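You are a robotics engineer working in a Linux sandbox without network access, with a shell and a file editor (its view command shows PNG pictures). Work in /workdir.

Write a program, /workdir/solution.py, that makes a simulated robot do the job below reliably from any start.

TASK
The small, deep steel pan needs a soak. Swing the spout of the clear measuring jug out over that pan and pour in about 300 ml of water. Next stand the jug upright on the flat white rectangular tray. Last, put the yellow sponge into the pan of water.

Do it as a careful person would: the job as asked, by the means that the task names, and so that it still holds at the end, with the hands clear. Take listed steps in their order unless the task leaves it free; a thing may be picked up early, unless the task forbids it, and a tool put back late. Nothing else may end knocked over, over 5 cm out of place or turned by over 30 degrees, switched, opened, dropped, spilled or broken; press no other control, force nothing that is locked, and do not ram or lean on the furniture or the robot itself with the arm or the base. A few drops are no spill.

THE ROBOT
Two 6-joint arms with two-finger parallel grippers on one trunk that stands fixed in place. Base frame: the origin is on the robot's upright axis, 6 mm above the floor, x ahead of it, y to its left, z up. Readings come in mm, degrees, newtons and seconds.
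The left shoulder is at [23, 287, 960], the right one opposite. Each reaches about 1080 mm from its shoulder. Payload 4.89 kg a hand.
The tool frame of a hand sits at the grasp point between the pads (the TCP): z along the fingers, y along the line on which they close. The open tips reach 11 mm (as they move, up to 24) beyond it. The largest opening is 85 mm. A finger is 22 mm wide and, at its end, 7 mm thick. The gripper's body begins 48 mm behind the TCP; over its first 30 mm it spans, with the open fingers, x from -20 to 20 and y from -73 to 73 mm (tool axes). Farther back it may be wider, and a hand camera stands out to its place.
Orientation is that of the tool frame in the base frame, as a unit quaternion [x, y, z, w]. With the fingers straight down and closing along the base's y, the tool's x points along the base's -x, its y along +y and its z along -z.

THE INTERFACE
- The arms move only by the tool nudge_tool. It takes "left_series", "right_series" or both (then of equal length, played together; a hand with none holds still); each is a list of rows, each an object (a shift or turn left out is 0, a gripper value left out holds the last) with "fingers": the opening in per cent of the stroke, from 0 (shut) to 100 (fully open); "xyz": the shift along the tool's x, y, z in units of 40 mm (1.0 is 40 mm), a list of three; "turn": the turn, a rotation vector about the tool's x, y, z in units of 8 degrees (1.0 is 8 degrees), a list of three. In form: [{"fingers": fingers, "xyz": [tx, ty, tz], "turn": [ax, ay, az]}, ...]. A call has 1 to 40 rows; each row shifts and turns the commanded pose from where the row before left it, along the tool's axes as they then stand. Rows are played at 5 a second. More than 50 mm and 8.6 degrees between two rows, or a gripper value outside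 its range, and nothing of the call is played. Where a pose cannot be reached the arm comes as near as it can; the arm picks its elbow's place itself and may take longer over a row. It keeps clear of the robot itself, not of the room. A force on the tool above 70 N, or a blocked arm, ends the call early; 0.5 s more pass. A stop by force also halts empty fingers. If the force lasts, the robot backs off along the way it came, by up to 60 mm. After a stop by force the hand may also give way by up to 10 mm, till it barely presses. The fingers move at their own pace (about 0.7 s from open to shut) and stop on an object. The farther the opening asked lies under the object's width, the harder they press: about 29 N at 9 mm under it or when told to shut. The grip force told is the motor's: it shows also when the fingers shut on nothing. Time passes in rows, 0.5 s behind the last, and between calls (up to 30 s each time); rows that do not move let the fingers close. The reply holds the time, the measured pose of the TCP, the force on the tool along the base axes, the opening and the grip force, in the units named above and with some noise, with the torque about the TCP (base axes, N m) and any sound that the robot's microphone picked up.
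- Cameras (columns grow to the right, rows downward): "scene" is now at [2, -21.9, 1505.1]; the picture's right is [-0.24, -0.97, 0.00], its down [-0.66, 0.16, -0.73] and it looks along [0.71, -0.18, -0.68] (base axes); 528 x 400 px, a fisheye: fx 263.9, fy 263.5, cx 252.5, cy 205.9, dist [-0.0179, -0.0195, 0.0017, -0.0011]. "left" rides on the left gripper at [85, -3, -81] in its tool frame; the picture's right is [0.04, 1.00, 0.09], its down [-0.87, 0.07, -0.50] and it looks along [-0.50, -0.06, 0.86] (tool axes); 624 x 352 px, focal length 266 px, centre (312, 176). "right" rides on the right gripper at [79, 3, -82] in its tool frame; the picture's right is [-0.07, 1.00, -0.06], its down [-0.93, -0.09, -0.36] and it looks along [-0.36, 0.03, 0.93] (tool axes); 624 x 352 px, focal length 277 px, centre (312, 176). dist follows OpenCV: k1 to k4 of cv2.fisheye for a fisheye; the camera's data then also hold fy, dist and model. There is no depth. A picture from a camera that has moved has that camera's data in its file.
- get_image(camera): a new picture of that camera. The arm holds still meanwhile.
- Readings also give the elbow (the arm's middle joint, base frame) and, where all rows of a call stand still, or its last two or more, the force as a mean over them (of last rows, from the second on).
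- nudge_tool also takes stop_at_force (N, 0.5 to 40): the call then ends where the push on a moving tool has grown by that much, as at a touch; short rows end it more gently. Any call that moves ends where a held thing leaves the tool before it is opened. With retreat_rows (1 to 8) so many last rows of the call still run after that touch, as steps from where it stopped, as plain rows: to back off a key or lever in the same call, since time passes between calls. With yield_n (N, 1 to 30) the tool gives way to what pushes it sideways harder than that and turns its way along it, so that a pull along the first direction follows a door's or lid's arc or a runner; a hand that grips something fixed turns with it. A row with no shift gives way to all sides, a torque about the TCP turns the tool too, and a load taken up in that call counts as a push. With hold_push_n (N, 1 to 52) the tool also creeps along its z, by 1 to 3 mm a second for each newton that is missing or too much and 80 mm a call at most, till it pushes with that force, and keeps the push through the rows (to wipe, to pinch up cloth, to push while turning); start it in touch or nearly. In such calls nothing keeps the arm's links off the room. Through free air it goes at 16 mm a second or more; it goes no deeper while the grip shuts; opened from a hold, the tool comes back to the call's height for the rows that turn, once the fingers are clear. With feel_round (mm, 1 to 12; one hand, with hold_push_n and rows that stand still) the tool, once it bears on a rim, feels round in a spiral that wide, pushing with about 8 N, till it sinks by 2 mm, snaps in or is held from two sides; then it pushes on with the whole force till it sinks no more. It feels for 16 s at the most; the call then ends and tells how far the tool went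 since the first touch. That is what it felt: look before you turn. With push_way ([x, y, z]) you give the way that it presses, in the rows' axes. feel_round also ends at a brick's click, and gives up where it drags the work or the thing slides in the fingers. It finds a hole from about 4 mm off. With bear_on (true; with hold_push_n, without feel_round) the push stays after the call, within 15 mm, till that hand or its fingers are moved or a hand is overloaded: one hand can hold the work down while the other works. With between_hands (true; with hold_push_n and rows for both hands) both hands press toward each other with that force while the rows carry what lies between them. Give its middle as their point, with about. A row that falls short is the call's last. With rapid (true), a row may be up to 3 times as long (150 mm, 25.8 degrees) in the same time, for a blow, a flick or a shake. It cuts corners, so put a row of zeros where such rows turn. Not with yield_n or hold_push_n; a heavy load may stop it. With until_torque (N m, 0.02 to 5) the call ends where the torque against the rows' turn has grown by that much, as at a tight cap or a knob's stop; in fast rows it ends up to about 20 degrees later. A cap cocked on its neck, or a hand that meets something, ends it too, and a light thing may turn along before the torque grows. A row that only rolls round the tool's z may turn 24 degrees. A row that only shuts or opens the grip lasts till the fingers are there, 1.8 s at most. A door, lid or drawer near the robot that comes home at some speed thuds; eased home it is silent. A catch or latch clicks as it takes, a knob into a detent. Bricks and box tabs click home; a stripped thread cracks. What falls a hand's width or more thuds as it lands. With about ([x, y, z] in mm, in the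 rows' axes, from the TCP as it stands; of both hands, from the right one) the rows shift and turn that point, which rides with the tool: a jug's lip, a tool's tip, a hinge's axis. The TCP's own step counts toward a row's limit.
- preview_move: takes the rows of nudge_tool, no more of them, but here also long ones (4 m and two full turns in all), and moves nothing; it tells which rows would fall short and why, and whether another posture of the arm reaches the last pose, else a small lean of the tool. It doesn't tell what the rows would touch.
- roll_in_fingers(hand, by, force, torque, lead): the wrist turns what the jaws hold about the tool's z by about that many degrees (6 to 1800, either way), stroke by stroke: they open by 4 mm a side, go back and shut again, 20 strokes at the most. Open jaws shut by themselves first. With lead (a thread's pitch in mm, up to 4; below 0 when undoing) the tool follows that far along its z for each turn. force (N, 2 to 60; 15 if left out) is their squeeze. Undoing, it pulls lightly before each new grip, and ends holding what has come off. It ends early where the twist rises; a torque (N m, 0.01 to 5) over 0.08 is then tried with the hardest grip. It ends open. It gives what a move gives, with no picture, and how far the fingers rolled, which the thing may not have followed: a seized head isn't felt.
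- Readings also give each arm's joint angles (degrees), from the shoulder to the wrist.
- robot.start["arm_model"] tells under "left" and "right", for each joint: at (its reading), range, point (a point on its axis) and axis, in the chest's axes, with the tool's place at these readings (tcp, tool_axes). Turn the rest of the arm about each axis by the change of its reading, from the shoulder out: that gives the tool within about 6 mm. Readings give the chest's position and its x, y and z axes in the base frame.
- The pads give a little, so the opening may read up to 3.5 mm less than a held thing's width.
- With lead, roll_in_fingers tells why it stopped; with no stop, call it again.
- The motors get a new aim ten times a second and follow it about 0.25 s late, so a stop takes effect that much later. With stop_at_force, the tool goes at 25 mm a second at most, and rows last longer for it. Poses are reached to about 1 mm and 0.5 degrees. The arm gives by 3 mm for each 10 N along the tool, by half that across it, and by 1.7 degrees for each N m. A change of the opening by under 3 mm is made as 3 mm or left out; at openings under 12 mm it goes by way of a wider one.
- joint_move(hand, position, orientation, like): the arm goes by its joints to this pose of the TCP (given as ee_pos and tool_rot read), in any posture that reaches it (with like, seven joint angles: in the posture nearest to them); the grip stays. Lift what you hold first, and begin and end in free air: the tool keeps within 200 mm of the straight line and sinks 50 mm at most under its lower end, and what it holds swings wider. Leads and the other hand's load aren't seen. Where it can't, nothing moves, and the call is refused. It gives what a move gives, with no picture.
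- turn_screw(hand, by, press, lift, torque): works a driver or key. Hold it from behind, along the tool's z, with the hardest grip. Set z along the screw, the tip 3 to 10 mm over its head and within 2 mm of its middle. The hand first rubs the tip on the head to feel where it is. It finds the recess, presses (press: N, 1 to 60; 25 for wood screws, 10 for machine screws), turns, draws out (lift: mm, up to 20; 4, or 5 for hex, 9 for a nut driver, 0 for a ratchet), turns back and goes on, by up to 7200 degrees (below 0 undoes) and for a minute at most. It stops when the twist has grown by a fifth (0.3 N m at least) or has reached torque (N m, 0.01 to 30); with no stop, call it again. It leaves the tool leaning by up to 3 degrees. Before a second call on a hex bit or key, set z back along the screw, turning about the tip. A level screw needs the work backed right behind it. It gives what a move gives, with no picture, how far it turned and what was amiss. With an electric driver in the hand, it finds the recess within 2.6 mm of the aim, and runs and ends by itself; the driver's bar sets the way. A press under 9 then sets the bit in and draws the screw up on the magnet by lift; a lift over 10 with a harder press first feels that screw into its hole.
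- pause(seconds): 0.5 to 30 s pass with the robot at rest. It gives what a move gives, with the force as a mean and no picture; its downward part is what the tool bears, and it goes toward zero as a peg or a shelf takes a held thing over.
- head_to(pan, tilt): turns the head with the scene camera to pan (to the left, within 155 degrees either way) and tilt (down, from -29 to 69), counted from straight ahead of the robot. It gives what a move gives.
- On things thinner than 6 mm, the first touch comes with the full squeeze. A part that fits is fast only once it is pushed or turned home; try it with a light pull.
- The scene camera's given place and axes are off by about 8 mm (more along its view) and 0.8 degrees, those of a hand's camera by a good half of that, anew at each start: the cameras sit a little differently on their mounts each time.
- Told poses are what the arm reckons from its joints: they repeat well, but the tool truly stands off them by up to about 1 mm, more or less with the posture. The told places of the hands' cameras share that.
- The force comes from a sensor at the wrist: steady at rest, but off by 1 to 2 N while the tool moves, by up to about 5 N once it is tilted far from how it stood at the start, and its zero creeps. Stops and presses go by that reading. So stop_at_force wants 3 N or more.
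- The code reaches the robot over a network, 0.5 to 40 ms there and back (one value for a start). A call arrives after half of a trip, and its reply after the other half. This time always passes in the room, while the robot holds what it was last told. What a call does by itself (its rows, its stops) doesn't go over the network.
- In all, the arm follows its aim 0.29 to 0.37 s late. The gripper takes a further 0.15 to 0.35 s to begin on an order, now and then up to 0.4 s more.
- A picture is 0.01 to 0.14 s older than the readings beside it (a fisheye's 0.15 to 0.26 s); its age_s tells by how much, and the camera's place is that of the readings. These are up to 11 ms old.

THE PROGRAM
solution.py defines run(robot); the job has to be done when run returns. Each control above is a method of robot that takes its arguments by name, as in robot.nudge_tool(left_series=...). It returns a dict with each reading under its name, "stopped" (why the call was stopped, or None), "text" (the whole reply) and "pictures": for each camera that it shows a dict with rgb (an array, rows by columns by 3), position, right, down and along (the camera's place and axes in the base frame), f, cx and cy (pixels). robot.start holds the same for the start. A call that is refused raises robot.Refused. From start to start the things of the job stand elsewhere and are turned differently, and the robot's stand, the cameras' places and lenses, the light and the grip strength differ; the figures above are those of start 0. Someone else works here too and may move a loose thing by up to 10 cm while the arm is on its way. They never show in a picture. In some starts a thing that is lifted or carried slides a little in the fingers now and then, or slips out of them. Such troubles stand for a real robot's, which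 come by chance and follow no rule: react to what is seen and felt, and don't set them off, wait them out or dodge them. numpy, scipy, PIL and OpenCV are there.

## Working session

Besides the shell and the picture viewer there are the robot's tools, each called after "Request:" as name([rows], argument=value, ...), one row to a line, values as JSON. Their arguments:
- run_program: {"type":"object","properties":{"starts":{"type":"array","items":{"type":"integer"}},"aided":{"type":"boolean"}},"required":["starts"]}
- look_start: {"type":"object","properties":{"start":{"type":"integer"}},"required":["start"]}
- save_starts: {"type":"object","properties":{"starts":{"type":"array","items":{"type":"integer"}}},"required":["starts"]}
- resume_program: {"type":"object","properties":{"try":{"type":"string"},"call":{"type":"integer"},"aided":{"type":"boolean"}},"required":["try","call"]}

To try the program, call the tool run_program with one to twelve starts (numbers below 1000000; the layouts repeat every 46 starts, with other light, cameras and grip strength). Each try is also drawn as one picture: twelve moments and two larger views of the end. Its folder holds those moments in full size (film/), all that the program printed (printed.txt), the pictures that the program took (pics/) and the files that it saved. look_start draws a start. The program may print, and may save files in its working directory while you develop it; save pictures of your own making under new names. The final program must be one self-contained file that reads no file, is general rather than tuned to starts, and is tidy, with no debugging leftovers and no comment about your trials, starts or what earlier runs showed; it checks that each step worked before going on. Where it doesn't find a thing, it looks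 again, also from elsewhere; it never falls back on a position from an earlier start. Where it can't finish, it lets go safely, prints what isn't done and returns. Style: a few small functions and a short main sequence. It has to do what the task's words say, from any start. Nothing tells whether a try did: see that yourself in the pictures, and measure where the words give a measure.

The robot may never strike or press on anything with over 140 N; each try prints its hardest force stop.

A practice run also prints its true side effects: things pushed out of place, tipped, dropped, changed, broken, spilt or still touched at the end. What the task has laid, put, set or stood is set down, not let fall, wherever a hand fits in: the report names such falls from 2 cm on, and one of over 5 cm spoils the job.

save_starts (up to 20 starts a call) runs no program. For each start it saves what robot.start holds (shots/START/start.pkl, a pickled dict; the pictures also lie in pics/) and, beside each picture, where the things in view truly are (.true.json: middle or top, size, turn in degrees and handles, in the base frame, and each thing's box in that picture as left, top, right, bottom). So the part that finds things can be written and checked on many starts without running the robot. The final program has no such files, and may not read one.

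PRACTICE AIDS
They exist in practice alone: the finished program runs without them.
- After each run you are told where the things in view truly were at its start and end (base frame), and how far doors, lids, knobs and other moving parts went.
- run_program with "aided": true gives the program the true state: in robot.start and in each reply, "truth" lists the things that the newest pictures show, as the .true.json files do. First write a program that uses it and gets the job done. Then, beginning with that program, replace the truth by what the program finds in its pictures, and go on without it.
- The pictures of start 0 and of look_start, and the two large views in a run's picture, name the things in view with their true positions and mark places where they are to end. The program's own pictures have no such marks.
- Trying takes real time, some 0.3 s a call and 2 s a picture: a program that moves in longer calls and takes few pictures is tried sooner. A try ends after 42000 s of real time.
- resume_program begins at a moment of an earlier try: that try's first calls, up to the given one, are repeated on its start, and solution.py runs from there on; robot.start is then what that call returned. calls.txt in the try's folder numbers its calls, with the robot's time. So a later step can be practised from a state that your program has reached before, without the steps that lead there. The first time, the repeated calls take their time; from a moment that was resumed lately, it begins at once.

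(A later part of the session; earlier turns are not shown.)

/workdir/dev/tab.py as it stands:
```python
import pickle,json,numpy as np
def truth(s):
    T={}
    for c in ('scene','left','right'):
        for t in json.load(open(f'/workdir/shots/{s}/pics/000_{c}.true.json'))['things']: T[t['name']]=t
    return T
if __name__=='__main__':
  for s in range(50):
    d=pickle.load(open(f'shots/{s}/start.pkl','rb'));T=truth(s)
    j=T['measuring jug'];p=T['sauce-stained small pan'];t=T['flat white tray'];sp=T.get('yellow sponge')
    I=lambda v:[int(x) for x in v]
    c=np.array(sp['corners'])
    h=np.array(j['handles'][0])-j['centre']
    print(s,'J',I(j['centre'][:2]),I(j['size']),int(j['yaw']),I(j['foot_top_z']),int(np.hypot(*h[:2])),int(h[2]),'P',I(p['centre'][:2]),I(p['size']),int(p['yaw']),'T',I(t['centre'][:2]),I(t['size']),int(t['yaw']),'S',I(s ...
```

View /workdir/pics/m0.png

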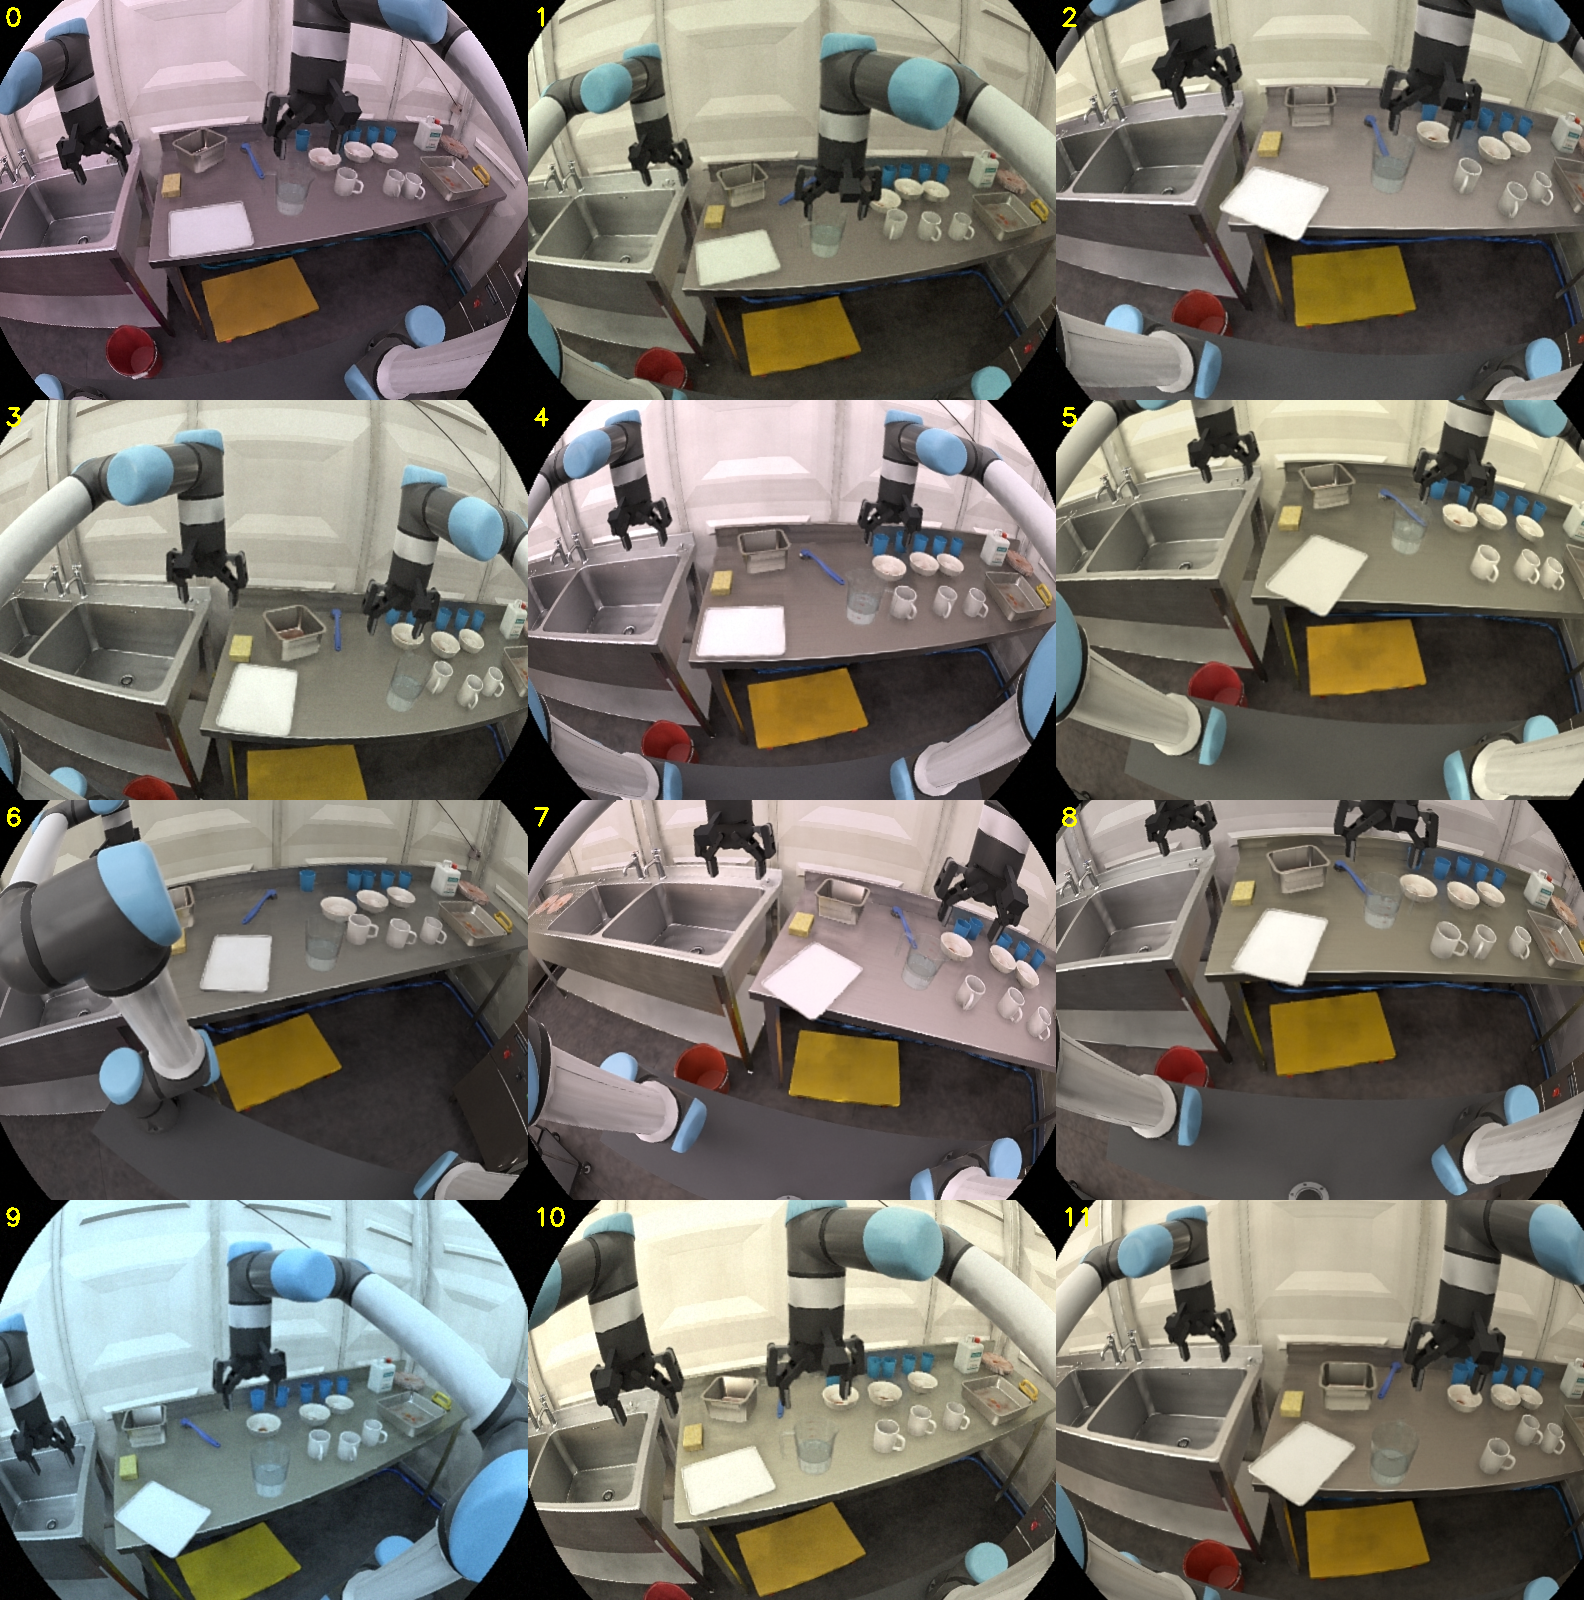

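```bash
cd /workdir; python3 - <<'E'
import pickle,numpy as np,cv2,json
ims=[]
for s in range(50):
    d=pickle.load(open(f'/workdir/shots/{s}/start.pkl','rb'))
    for c in ['right','left']:
        for t in json.load(open(f'/workdir/shots/{s}/pics/000_{c}.true.json'))['things']:
            if t['name']=='measuring jug':
                b=t['box']
                if b[0]>5 and b[2]<618 and b[3]<348:
                    im=d['pictures'][c]['rgb'][:,:,::-1]
                    cr=cv2.getRectSubPix(np.ascontiguousarray(im),(150,150),((b[0]+b[2])/2,(b[1]+b[3])/2))
                    cr=cv2.resize(cr,(400,400),interpolation=cv2.INTER_CUBIC)
                    cv2.putText(cr,f"{s}{c} {t['yaw']}",(5,25),0,0.8,(0,255,255),2);ims.append(cr)
print(len(ims))
while len(ims)<16: ims.append(ims[0]*0)
cv2.imwrite('pics/jugs.png',np.vstack([np.hstack(ims[i*4:i*4+4]) for i in range(3)]))
import sys; sys.path.insert(0,'dev')
from tab import truth
for s in (4,14,19): print([v for k,v in truth(s).items() if k not in truth(0)])
ims=[]
for s in [13,40,44,27,25,32]:
        im=pickle.load(open(f'/workdir/shots/{s}/start.pkl','rb'))['pictures']['scene']['rgb'][:,:,::-1].copy()
        cv2.putText(im,str(s),(5,25),0,0.8,(0,255,255),2);ims.append(im)
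cv2.imwrite(f'/workdir/pics/m1.png',np.vstack([np.hstack(ims[i*3:i*3+3]) for i in range(2)]))
E
```

```text
Traceback (most recent call last):
  File "<stdin>", line 8, in <module>
KeyError: 'box'
```

View /workdir/pics/jugs.png

```text
The path /workdir/pics/jugs.png does not exist. Please provide a valid path.
```

View /workdir/pics/m1.png

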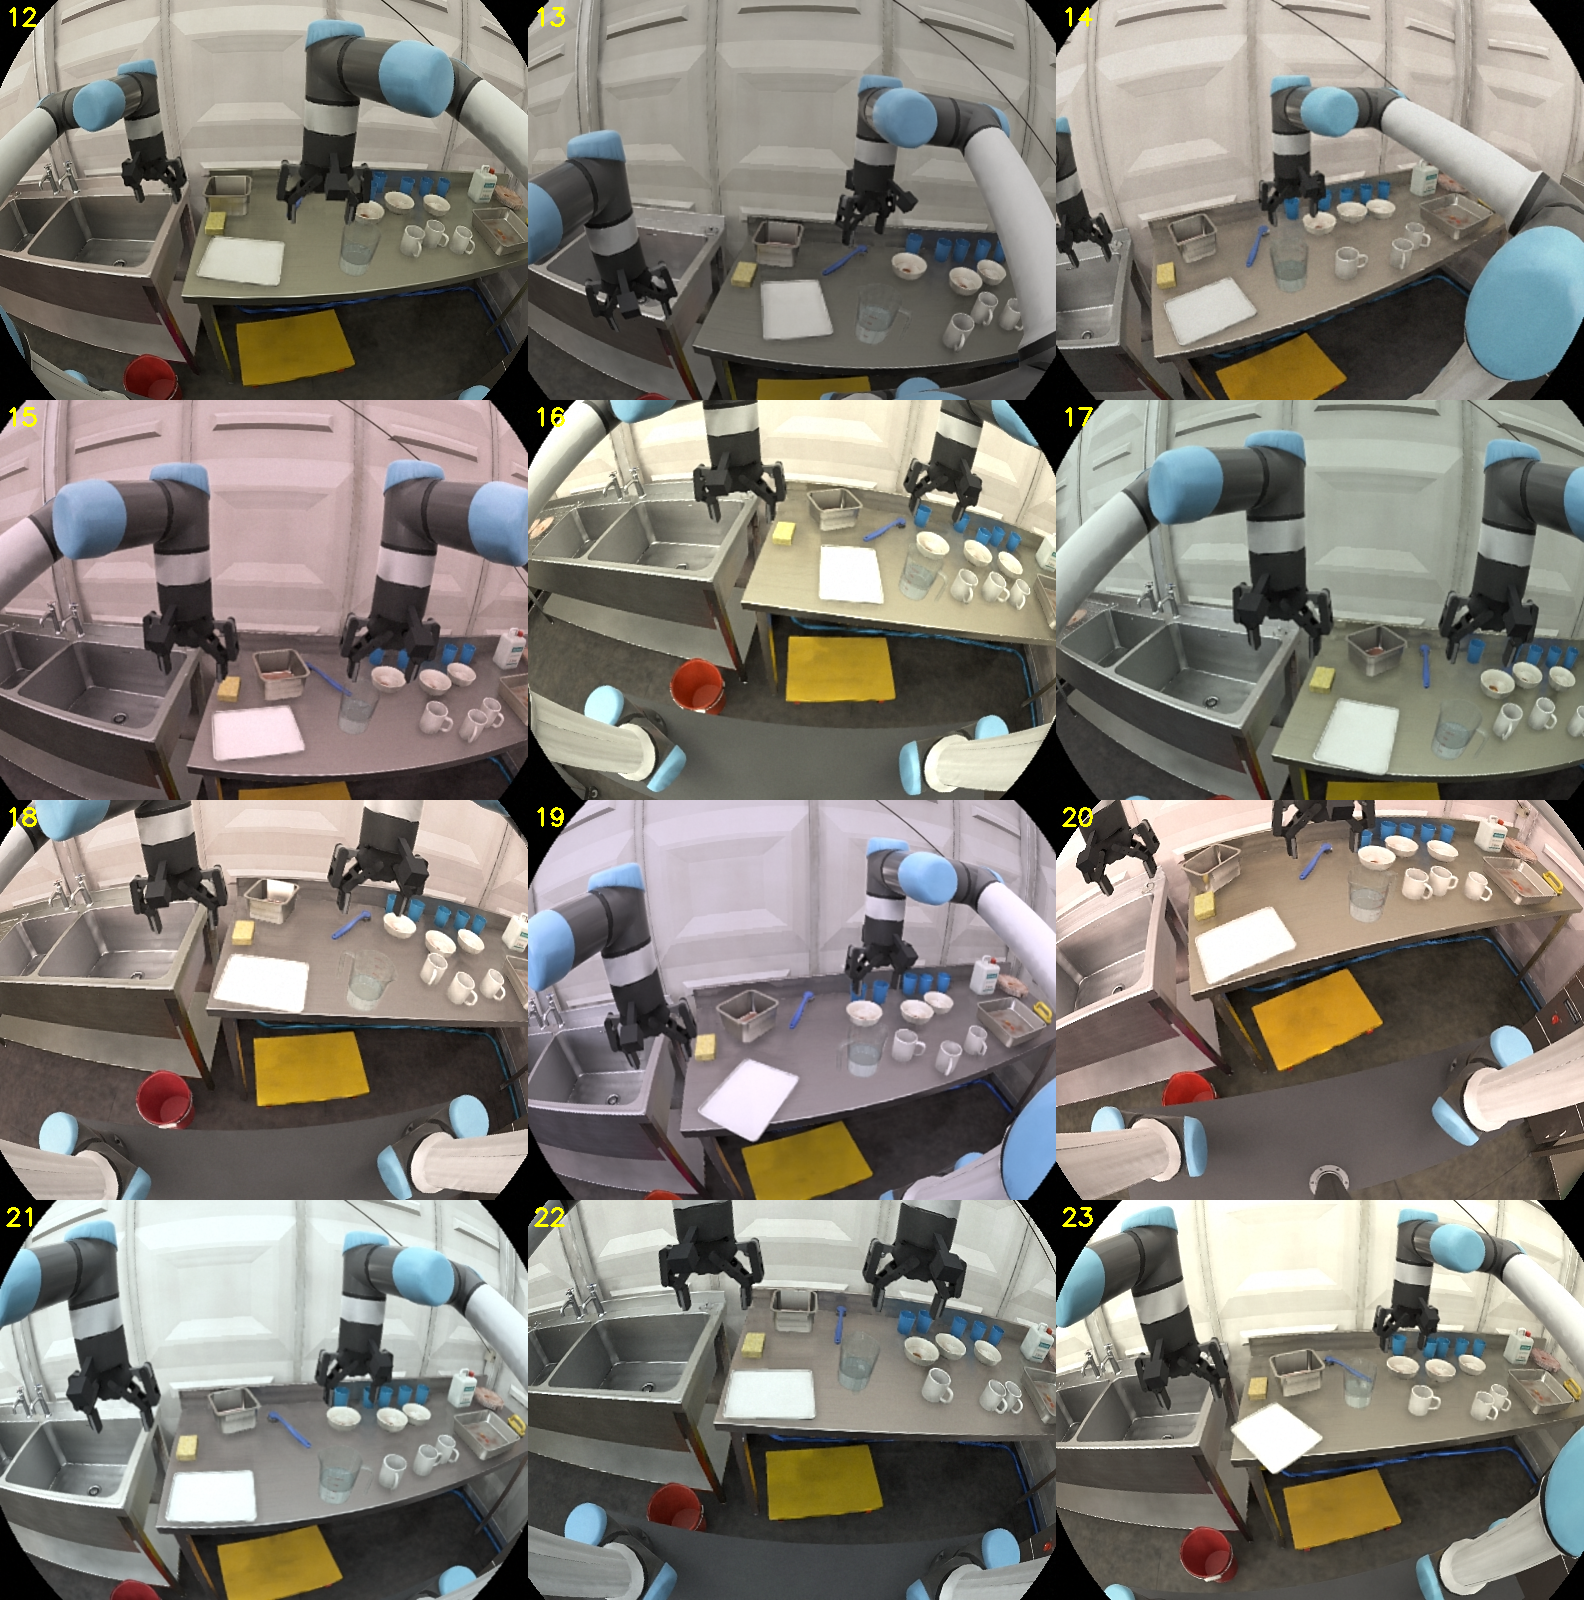

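```bash
cd /workdir; python3 - <<'E'
import pickle,numpy as np,cv2,json
ims=[]
for s in range(50):
    d=pickle.load(open(f'/workdir/shots/{s}/start.pkl','rb'))
    for c in ['right','left']:
        for t in json.load(open(f'/workdir/shots/{s}/pics/000_{c}.true.json'))['things']:
            if t['name']=='measuring jug' and 'box' in t:
                b=t['box']
                if b[0]>5 and b[2]<618 and b[3]<348:
                    im=d['pictures'][c]['rgb'][:,:,::-1]
                    cr=cv2.getRectSubPix(np.ascontiguousarray(im),(150,150),((b[0]+b[2])/2,(b[1]+b[3])/2))
                    cr=cv2.resize(cr,(400,400),interpolation=cv2.INTER_CUBIC)
                    cv2.putText(cr,f"{s}{c} {t['yaw']}",(5,25),0,0.8,(0,255,255),2);ims.append(cr)
print(len(ims))
while len(ims)<16: ims.append(ims[0]*0)
cv2.imwrite('pics/jugs.png',np.vstack([np.hstack(ims[i*4:i*4+4]) for i in range(3)]))
import sys; sys.path.insert(0,'dev')
from tab import truth
for s in (4,14,19): print([v for k,v in truth(s).items() if k not in truth(0)])
E
```

```text
63
[{'name': 'dirty crew mug', 'centre': [595.0, -422.0, 930.0], 'size': [115.0, 76.0, 85.0], 'yaw': -167.0, 'tilt': 0, 'foot_top_z': [888.0, 973.0], 'handles': [[546.0, -433.0, 936.0]], 'box': [151, 135, 221, 218]}]
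[{'name': 'dirty crew mug', 'centre': [615.0, -488.0, 927.0], 'size': [115.0, 76.0, 85.0], 'yaw': -108.0, 'tilt': 0, 'foot_top_z': [884.0, 969.0], 'handles': [[599.0, -536.0, 933.0]], 'box': [100, 129, 195, 198]}]
[{'name': 'dirty crew mug', 'centre': [561.0, -587.0, 925.0], 'size': [115.0, 76.0, 85.0], 'yaw': -134.0, 'tilt': 0, 'foot_top_z': [883.0, 968.0], 'handles': [[526.0, -623.0, 931.0]], 'box': [106, 150, 193, 220]}]
```

View /workdir/pics/jugs.png

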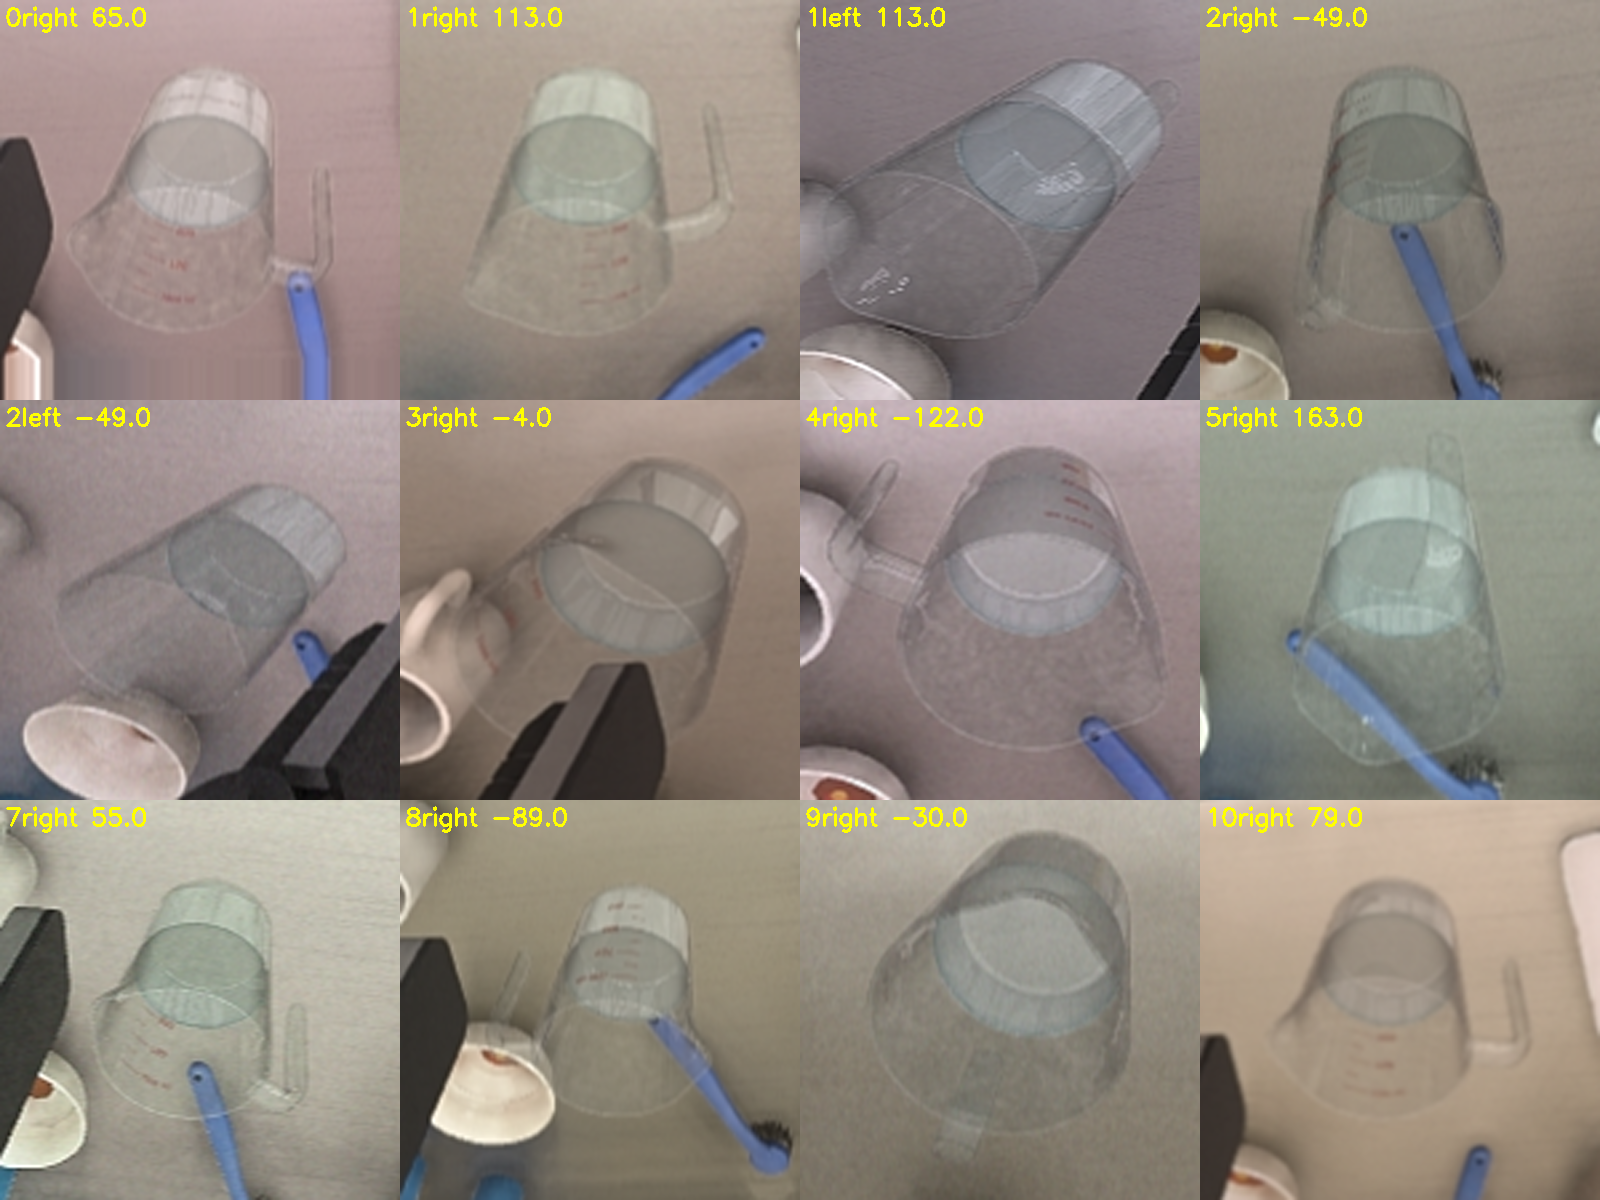

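```bash
cd /workdir; cat > dev/base0.py <<'E'
import numpy as np, pickle, time
from scipy.spatial.transform import Rotation as Rot
UP=np.array([0,0,1.])
def unit(v): return np.asarray(v,float)/np.linalg.norm(v)
def hd(a): return np.array([np.cos(np.radians(a)),np.sin(np.radians(a)),0])
def tool(heading,pitch,camup=False):
    z=hd(heading)*np.cos(np.radians(pitch))-UP*np.sin(np.radians(pitch))
    y=hd(heading+90)*(-1 if camup else 1)
    return np.column_stack([np.cross(y,z),y,z])
LOG=[]
class Arm:
    def __init__(s,robot,side):
        s.robot,s.side=robot,side; s.r=robot.start; s.sync()
    def meas(s): return np.array(s.r[s.side+'_ee_pos']),Rot.from_quat(s.r[s.side+'_tool_rot']).as_matrix()
    def sync(s): s.p,s.R=s.meas()
    def play(s,poses,fingers=None,**kw):
        rows=[]
        for p,R in poses:
            row={'xyz':(s.R.T@(p-s.p)/40).tolist(),'turn':(Rot.from_matrix(s.R.T@R).as_rotvec(degrees=True)/8).tolist()}
            if fingers is not None: row['fingers']=fingers
            rows.append(row); s.p,s.R=p,R
        for i in range(0,len(rows),40):
            s.r=s.robot.nudge_tool(**{s.side+'_series':rows[i:i+40]},**kw)
            if s.r['stopped']: print('STOP',s.r['stopped']); s.sync(); break
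        return s.r
    def go(s,p,R=None,v=40,w=8,fingers=None,ease=False,**kw):
        R=s.R if R is None else R; p=np.asarray(p,float)
        rv=Rot.from_matrix(R@s.R.T).as_rotvec(degrees=True)
        n=max(1,int(np.ceil(max(np.linalg.norm(p-s.p)/v,np.linalg.norm(rv)/w)*(1.57 if ease else 1))))
        ts=np.arange(1,n+1)/n
        if ease: ts=(1-np.cos(np.pi*ts))/2
        return s.play([(s.p+(p-s.p)*t,Rot.from_rotvec(rv*t,degrees=True).as_matrix()@s.R) for t in ts],fingers,**kw)
    def grip(s,f): return s.play([(s.p,s.R)]*3,f)
    def show(s,tag):
        p,R=s.meas(); k=s.side
        print(tag,'t',s.r['clock'],'p',p,'err',(p-s.p).round(1),Rot.from_matrix(s.R.T@R).as_rotvec(degrees=True).round(2),'F',s.r[k+'_wrist_force'],'T',s.r[k+'_torque'],'w',s.r[k+'_gripper_width'],s.r[k+'_finger_force'],'q',s.r[k+'_joint angles'])
    def pause(s,t): s.r=s.robot.pause(seconds=t); return s.r
    def snap(s,tag,cam=None):
        s.r=s.robot.get_image(camera=cam or s.side); LOG.append((tag,s.r)); return s.r
    def camera(s):
        c=s.robot.start['pictures'][s.side]; r=s.robot.start
        p,R=np.array(r[s.side+'_ee_pos']),Rot.from_quat(r[s.side+'_tool_rot']).as_matrix()
        return R.T@(c['position']-p),R.T@np.column_stack([c['right'],c['down'],c['along']])
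    def view(s,target,R,dist,up=0.2):
        o,C=s.camera()
        ray=R@C@unit([0,-up,1])
        s.go(np.asarray(target)-ray*dist-R@o,R)
def find(r,name):
    for t in r.get('truth',[]):
        if name in t['name']: return t
def save(): pickle.dump(LOG,open('log.pkl','wb'))
E
cat > dev/p1.py <<'E'
def run(robot):
    print(robot.start['truth'])
    a=Arm(robot,'right'); l=Arm(robot,'left')
    j=find(robot.start,'jug'); c=np.array(j['centre'])
    try:
        for i in range(3): a.pause(1); a.show('rest')
        print(a.r['text'])
        l.go([350,450,1250]); l.show('l'); print(l.r['text'], list(l.r['pictures']))
        a.view(c,tool(0,100),260); a.show('v'); a.snap('top')
        print(a.r['text'])
        a.view(c,tool(0,80),260); a.show('v'); a.snap('v2')
        a.view(c,tool(45,70),260); a.show('v'); a.snap('v3')
        a.view(c,tool(85,70),260); a.show('v'); a.snap('v4')
        a.view(c,tool(85,100),260); a.show('v'); a.snap('v5')
        a.view(c,tool(170,100),260); a.show('v'); a.snap('v6')
        a.view(c,tool(85,100),300)
        a.view(c,tool(-60,80),260); a.show('v'); a.snap('v7')
        a.go([350,-450,1250],tool(0,90))
        l.view(c,tool(-70,60),280); l.show('v'); l.snap('l1')
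        l.view(c,tool(-95,45),260); l.show('v'); l.snap('l2')
        l.view(c,tool(-95,30),240); l.show('v'); l.snap('l3')
        l.view(c,tool(-70,60),350)
        p=np.array(find(robot.start,'pan')['centre'])
        l.view(p,tool(-20,70),330); l.show('v'); l.snap('pan')
        l.view(p,tool(-20,60),450); l.show('v'); l.snap('pan2')
        l.go([350,450,1250],tool(0,90))
        robot.head_to(pan=0,tilt=40); l.snap('scene','scene')
        for i in range(3): a.pause(3); a.show('rest')
    finally: save()
E
cat dev/base0.py dev/p1.py > solution.py
```

```text
(no output)
```

Request:
run_program(starts=[22], aided=true)

```text
start 22: the program ran to its end; ended at 61 s after 37 calls; force stops 0; side effects: none; picture: runs/004_start22/film.png
truly, at the start (base frame, mm): measuring jug middle [648.0, -156.0, 945.0], turned 175.0 degrees; sauce-stained small pan middle [996.0, 51.0, 922.0], turned 0.0 degrees; flat white tray middle [580.0, 100.0, 878.0], turned 4.0 degrees; yellow sponge middle [797.0, 183.0, 890.0]
truly, at the end (base frame, mm): measuring jug middle [648.0, -156.0, 945.0], turned 175.0 degrees; sauce-stained small pan middle [996.0, 51.0, 922.0], turned 0.0 degrees; flat white tray middle [580.0, 100.0, 878.0], turned 4.0 degrees; yellow sponge middle [797.0, 183.0, 890.0]; dirty crew mug middle [606.0, -439.0, 915.0], turned -149.0 degrees
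 -0.01] w 85.3 0.1 q [10.7, 32.8, 0.0, 49.8, 72.8, 87.9, 10.4]
taken
v t 10.7 p [ 639.  -154.7 1118.2] err [ 1.  -0.8 -0.4] [ 0.22  0.13 -0.13] F [0.4, 0.6, -0.4] T [-0.08, 0.04, -0.02] w 85.3 0.1 q [13.4, 12.9, 0.0, 82.1, 104.6, 92.4, 13.2]
v t 12.6 p [ 618.5 -183.3 1114.9] err [ 0.2 -0.5  0.7] [-0.08  0.03  0.01] F [1.0, 0.2, -0.5] T [0.02, 0.11, 0.04] w 85.3 0.0 q [5.0, 4.2, 0.0, 95.8, 115.6, 77.3, -38.3]
v t 14.3 p [ 642.1 -195.4 1114.6] err [-0.4  0.2  0.4] [-0.01 -0.14 -0.14] F [-1.0, -0.5, -0.5] T [0.13, -0.13, -0.03] w 85.3 0.0 q [0.8, 11.8, 0.0, 83.7, 97.5, 70.0, -84.0]
v t 16.6 p [ 650.4 -106.9 1111.3] err [ 0.1 -0.9 -0.2] [ 0.13  0.22 -0.11] F [-0.6, 0.5, 0.4] T [-0.09, -0.09, 0.02] w 85.3 0.1 q [19.8, 26.2, 0.0, 61.5, 83.5, 99.3, -65.0]
v t 20.3 p [ 598.8 -149.4 1112. ] err [ 0.4 -0.   0.5] [-0.08 -0.2   0.13] F [0.5, 0.7, 0.1] T [-0.09, 0.08, -0.01] w 85.3 0.1 q [15.6, 9.0, 0.0, 87.6, 105.3, 94.4, -154.6]
v t 27.6 p [ 645.  -146.8 1119.2] err [ 0.2 -0.5  0.6] [ 0.06  0.02 -0.13] F [-0.2, 1.1, 0.6] T [-0.16, -0.03, 0.01] w 85.3 0.1 q [16.8, 18.9, 0.0, 72.3, 93.4, 99.8, 76.5]
v t 35.3 p [ 606.7  -71.  1108.2] err [-0.6 -1.   0.6] [-0.1   0.1   0.14] F [-0.4, -1.1, -0.3] T [0.13, -0.02, 0.05] w 85.3 0.0 q [24.5, 19.2, 0.0, 82.7, 123.9, 69.2, -41.6]
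v t 36.8 p [ 650.2  -39.6 1069.4] err [0.3 0.2 1.3] [-0.15 -0.14 -0.02] F [-1.1, -2.6, -1.5] T [0.11, -0.08, 0.03] w 85.3 0.0 q [14.0, 25.7, 0.0, 82.0, 116.8, 45.6, -77.2]
v t 37.8 p [ 650.3  -32.1 1030.3] err [-0.9 -0.7  1. ] [-0.18  0.12 -0.03] F [-1.0, -4.2, -2.5] T [0.03, -0.04, 0.0] w 85.3 0.1 q [10.0, 28.6, 0.0, 91.5, 129.0, 30.5, -79.8]
v t 43.1 p [ 903.7   73.1 1138.9] err [ 0.4 -0.6  0.2] [ 0.05 -0.02 -0.24] F [-0.1, 0.7, 1.4] T [-0.04, 0.1, 0.01] w 85.3 0.0 q [13.3, 58.7, 0.0, 8.7, 87.2, 87.7, -6.1]
v t 44.7 p [ 786.4  112.2 1201.8] err [ 0.3 -0.5  0.6] [-0.16 -0.22 -0.04] F [-0.5, -0.1, 0.8] T [0.08, 0.07, 0.06] w 85.3 0.0 q [12.0, 24.4, 0.0, 63.6, 118.0, 86.0, -6.9]
rest t 53.7 p [ 350.4 -451.1 1250.2] err [ 0.4 -1.1  0.2] [ 0.   -0.23  0.  ] F [-0.1, 0.4, -0.3] T [-0.04, -0.02, 0.01] w 85.3 0.0 q [-33.6, -28.1, 0.0, 94.5, 66.5, 89.9, -33.6]
rest t 57.3 p [ 350.4 -451.1 1250.2] err [ 0.4 -1.1  0.2] [ 0.   -0.23  0.  ] F [-0.4, 0.4, 0.1] T [-0.04, -0.05, 0.01] w 85.3 0.0 q [-33.6, -28.1, 0.0, 94.5, 66.5, 89.9, -33.6]
rest t 60.8 p [ 350.4 -451.1 1250.1] err [ 0.4 -1.1  0.1] [ 0.   -0.23  0.  ] F [-0.3, 0.3, 0.4] T [-0.02, -0.04, 0.0] w 85.3 0.1 q [-33.6, -28.1, 0.0, 94.5, 66.5, 89.9, -33.6]
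```

```bash
cd /workdir/runs/004_start22; ls . pics film; head -c 6000 printed.txt; cat calls.txt | head -20; cd /workdir; cat > dev/mont.py <<'E'
import pickle,numpy as np,cv2,sys
def mont(ims,fn,cols=3,scale=1):
    h=max(i.shape[0] for i in ims);w=max(i.shape[1] for i in ims)
    ims=[cv2.copyMakeBorder(i,0,h-i.shape[0],0,w-i.shape[1],0) for i in ims]
    while len(ims)%cols: ims.append(ims[0]*0)
    M=np.vstack([np.hstack(ims[i:i+cols]) for i in range(0,len(ims),cols)])
    if scale!=1: M=cv2.resize(M,None,fx=scale,fy=scale,interpolation=cv2.INTER_CUBIC if scale>1 else cv2.INTER_AREA)
    cv2.imwrite(fn,M)
def lab(rgb,t):
    im=rgb[:,:,::-1].copy();cv2.putText(im,str(t),(5,18),0,0.6,(0,255,255),1);return im
if __name__=='__main__':
    L=pickle.load(open(sys.argv[1]+'/log.pkl','rb'))
    mont([lab(p['rgb'],t) for t,r in L for p in r['pictures'].values()],'/workdir/pics/a.png')
E
python3 dev/mont.py runs/004_start22
```

```text
.:
calls.txt
film
film.png
log.pkl
pics
printed.txt
solution.py

film:
00_0s.png
01_7s.png
02_13s.png
03_20s.png
04_28s.png
05_35s.png
06_35s.png
07_40s.png
08_49s.png
09_50s.png
10_57s.png
11_61s.png

pics:
000_left.json
000_left.png
000_right.json
000_right.png
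000_scene.json
000_scene.png
007_right.json
007_right.png
009_right.json
009_right.png
012_right.json
012_right.png
014_right.json
014_right.png
016_right.json
016_right.png
019_right.json
019_right.png
023_right.json
023_right.png
027_left.json
027_left.png
029_left.json
029_left.png
031_left.json
031_left.png
035_left.json
035_left.png
037_left.json
037_left.png
041_scene.json
041_scene.png
[{'name': 'measuring jug', 'centre': [648.0, -156.0, 945.0], 'size': [173.0, 120.0, 145.0], 'yaw': 175.0, 'tilt': 0, 'foot_top_z': [872.0, 1017.0], 'handles': [[568.0, -150.0, 952.0]]}, {'name': 'sauce-stained small pan', 'centre': [996.0, 51.0, 922.0], 'size': [176.0, 162.0, 100.0], 'yaw': 0.0, 'tilt': 0, 'foot_top_z': [872.0, 972.0]}, {'name': 'flat white tray', 'centre': [580.0, 100.0, 878.0], 'size': [200.0, 260.0, 12.0], 'yaw': 4.0, 'tilt': 0, 'foot_top_z': [872.0, 884.0]}, {'name': 'yellow sponge', 'centre': [797.0, 183.0, 890.0], 'corners': [[850.0, 150.0, 892.0], [850.0, 216.0, 888.0], [744.0, 215.0, 892.0], [745.0, 149.0, 892.0]], 'top_z': 907.0}]
rest t 1.5 p [ 362.4 -138.1 1310.7] err [ 0.  -0.1  0. ] [0. 0. 0.] F [0.1, -0.1, -0.3] T [0.01, 0.01, 0.0] w 85.3 0.1 q [24.1, -8.3, 0.0, 72.2, 63.9, 90.0, 24.1]
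rest t 3.1 p [ 362.4 -138.2 1310.7] err [ 0.  -0.2  0. ] [0. 0. 0.] F [0.0, 0.1, 0.0] T [-0.01, -0.01, 0.0] w 85.3 0.1 q [24.1, -8.3, 0.0, 72.2, 63.9, 90.0, 24.1]
rest t 4.6 p [ 362.4 -138.2 1310.7] err [ 0.  -0.2  0. ] [0. 0. 0.] F [-0.1, -0.1, -0.1] T [0.01, -0.01, 0.0] w 85.3 0.0 q [24.1, -8.3, 0.0, 72.2, 63.9, 90.0, 24.1]
clock: 4.6
left_ee_pos: [360.4, 144.3, 1301.1]
left_tool_rot: [0.0, 1.0, 0.0, -0.001]
left_wrist_force: [-0.2, 0.1, 0.1]
left_mean force: [-0.04, 0.1, 0.09]
left_torque: [-0.02, -0.03, -0.01]
left_gripper_width: 85.3
left_finger_force: 0.0
left_joint angles: [23.3, -9.6, 0.0, 74.8, 65.2, 90.0, 23.4]
left_elbow: [-7.9, 441.9, 1378.8]
right_ee_pos: [362.4, -138.2, 1310.7]
right_tool_rot: [0.0, 1.0, 0.0, 0.0]
right_wrist_force: [-0.1, -0.1, -0.1]
right_mean force: [0.02, 0.08, -0.07]
right_torque: [0.01, -0.01, 0.0]
right_gripper_width: 85.3
right_finger_force: 0.0
right_joint angles: [24.1, -8.3, 0.0, 72.2, 63.9, 90.0, 24.1]
right_elbow: [1.1, -439.0, 1380.9]
chest position: [0.1, -0.2, 960.0]
chest axes: [[1.0, 0.0, 0.0], [0.0, 1.0, 0.0], [0.0, 0.0, 1.0]]
head pan, tilt: [4.5, 47.5]
l t 6.8 p [ 349.9  449.4 1250.4] err [-0.1 -0.6  0.4] [ 0.34 -0.11  0.  ] F [0.2, -0.5, 0.5] T [0.08, 0.03, 0.01] w 85.3 0.0 q [-33.4, -28.1, 0.0, 94.4, 66.2, 89.7, -33.4]
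clock: 6.8
left_ee_pos: [349.9, 449.4, 1250.4]
left_tool_rot: [0.0, 1.0, -0.003, 0.0]
left_wrist_force: [0.2, -0.5, 0.5]
left_torque: [0.08, 0.03, 0.01]
left_gripper_width: 85.3
left_finger_force: 0.0
left_joint angles: [-33.4, -28.1, 0.0, 94.4, 66.2, 89.7, -33.4]
left_elbow: [-102.9, 304.0, 1335.0]
right_ee_pos: [362.3, -138.1, 1310.8]
right_tool_rot: [0.0, 1.0, 0.0, 0.0]
right_wrist_force: [0.1, 0.0, -0.1]
right_torque: [-0.01, 0.02, 0.0]
right_gripper_width: 85.3
right_finger_force: 0.0
right_joint angles: [24.1, -8.3, 0.0, 72.2, 64.0, 90.0, 24.1]
right_elbow: [1.1, -439.0, 1380.9]
left joints allow a turn about the tool's z of: [140.0, -200.0]
chest position: [-0.0, -0.3, 960.0]
chest axes: [[1.0, 0.0001, 0.0001], [-0.0001, 1.0, 0.0001], [-0.0001, -0.0001, 1.0]]
head pan, tilt: [4.5, 47.5] []
v t 9.5 p [ 697.7 -153.9 1112.2] err [-0.3  0.   0.7] [-0.21 -0.02 -0.25] F [-1.0, -0.1, 0.8] T [0.01, -0.16, -0.01] w 85.3 0.1 q [10.7, 32.8, 0.0, 49.8, 72.8, 87.9, 10.4]
taken
v t 10.7 p [ 639.  -154.7 1118.2] err [ 1.  -0.8 -0.4] [ 0.22  0.13 -0.13] F [0.4, 0.6, -0.4] T [-0.08, 0.04, -0.02] w 85.3 0.1 q [13.4, 12.9, 0.0, 82.1, 104.6, 92.4, 13.2]
v t 12.6 p [ 618.5 -183.3 1114.9] err [ 0.2 -0.5  0.7] [-0.08  0.03  0.01] F [1.0, 0.2, -0.5] T [0.02, 0.11, 0.04] w 85.3 0.0 q [5.0, 4.2, 0.0, 95.8, 115.6, 77.3, -38.3]
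v t 14.3 p [ 642.1 -195.4 1114.6] err [-0.4  0.2  0.4] [-0.01 -0.14 -0.14] F [-1.0, -0.5, -0.5] T [0.13, -0.13, -0.03] w 85.3 0.0 q [0.8, 11.8, 0.0, 83.7, 97.5, 70.0, -84.0]
v t 16.6 p [ 650.4 -106.9 1111.3] err [ 0.1 -0.9 -0.2] [ 0.13  0.22 -0.11] F [-0.6, 0.5, 0.4] T [-0.09, -0.09, 0.02] w 85.3 0.1 q [19.8, 26.2, 0.0, 61.5, 83.5, 99.3, -65.0]
v t 20.3 p [ 598.8 -149.4 1112. ] err [ 0.4 -0.   0.5] [-0.08 -0.2   0.13] F [0.5, 0.7, 0.1] T [-0.09, 0.08, -0.01] w 85.3 0.1 q [15.6, 9.0, 0.0, 87.6, 105.3, 94.4, -154.6]
v t 27.6 p [ 645.  -146.8 1119.2] err [ 0.2 -0.5  0.6] [ 0.06  0.02 -0.13] F [-0.2, 1.1, 0.6] T [-0.16, -0.03, 0.01] w 85.3 0.1 q [16.8, 18.9, 0.0, 72.3, 93.4, 99.8, 76.5]
v t 35.3 p [ 606.7  -71.  1108.2] err [-0.6 -1.   0.6] [-0.1   0.1   0.14] F [-0.4, -1.1, -0.3] T [0.13, -0.02, 0.05] w 85.3 0.0 q [24.5, 19.2, 0.0, 82.7, 123.9, 69.2, -41.6]
v t 36.8 p [ 650.2  -39.6 1069.4] err [0.3 0.2 1.3] [-0.15 -0.14 -0.02] F [-1.1, -2.6, -1.5] T [0.11, -0.08, 0.03] w 85.3 0.0 q [14.0, 25.7, 0.0, 82.0, 116.8, 45.6, -77.2]
v t 37.8 p [ 650.3  -32.1 1030.3] err [-0.9 -0.7  1. ] [-0.18  0.12 -0.03] F [-1.0, -4.2, -2.5] T [0.03, -0.04, 0.0] w 85.3 0.1 q [10.0, 28.6, 0.0, 91.5, 129.0, 30.5, -79.8]
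v t 43.1 p [ 903.7   73.1 1138.9] err [ 0.4 -0.6  0.2] [ 0.05 -0.02 -0.24] F [-0.1, 0.7, 1.4] T [-0.04, 0.1, 0.01] w 85.3 0.0 q [13.3, 58.7, 0.0, 8.7, 87.2, 87.7, -6.1]
v t 44.7 p [ 786.4  112.2 1201.8] err [ 0.3 -0.5  0.6] [-0.16 -0.22 -0.04] F [-0.5, -0.1, 0.8] T [0.08, 0.07, 0.06] w 85.3 0.0 q [12.0, 24.4, 0.0, 63.6, 118.0, 86.0, -6.9]
rest t 53.7 p [ 350.4 -451.1 1250.2] err [ 0.4 -1.1  0.2] [ 0.   -0.23  0.  ] F [-0.1, 0.4, -0.3] T [-0.04, -0.02, 0.01] w 85.3 0.0 q [-33.6, -28.1, 0.0, 94.5, 66.5, 89.9, -33.6]
rest t 57.3 p [ 350.4 -451.1 1250.2] err [ 0.4 -1.1  0.2] [ 0.   -0.23  0.  ] F [-0.4, 0.4, 0.1] T [-0.04, -0.05, 0.01] w 85.3 0.0 q [-33.6, -28.1, 0.0, 94.5, 66.5, 89.9, -33.6]
rest t 60.8 p [ 350.4 -451.1 1250.1] err [ 0.4 -1.1  0.1] [ 0.   -0.23  0.  ] F [-0.3, 0.3, 0.4] T [-0.02, -0.04, 0.0] w 85.3 0.1 q [-33.6, -28.1, 0.0, 94.5, 66.5, 89.9, -33.6]
1 1.5 s pause
2 3.1 s pause
3 4.6 s pause
4 6.8 s nudge_tool
5 9.5 s nudge_tool
6 9.5 s get_image
7 10.7 s nudge_tool
8 10.8 s get_image
9 12.6 s nudge_tool
10 12.6 s get_image
11 14.3 s nudge_tool
12 14.3 s get_image
13 16.6 s nudge_tool
14 16.6 s get_image
15 20.3 s nudge_tool
16 20.3 s get_image
17 23.2 s nudge_tool
18 27.6 s nudge_tool
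19 27.6 s get_image
20 31.5 s nudge_tool
```

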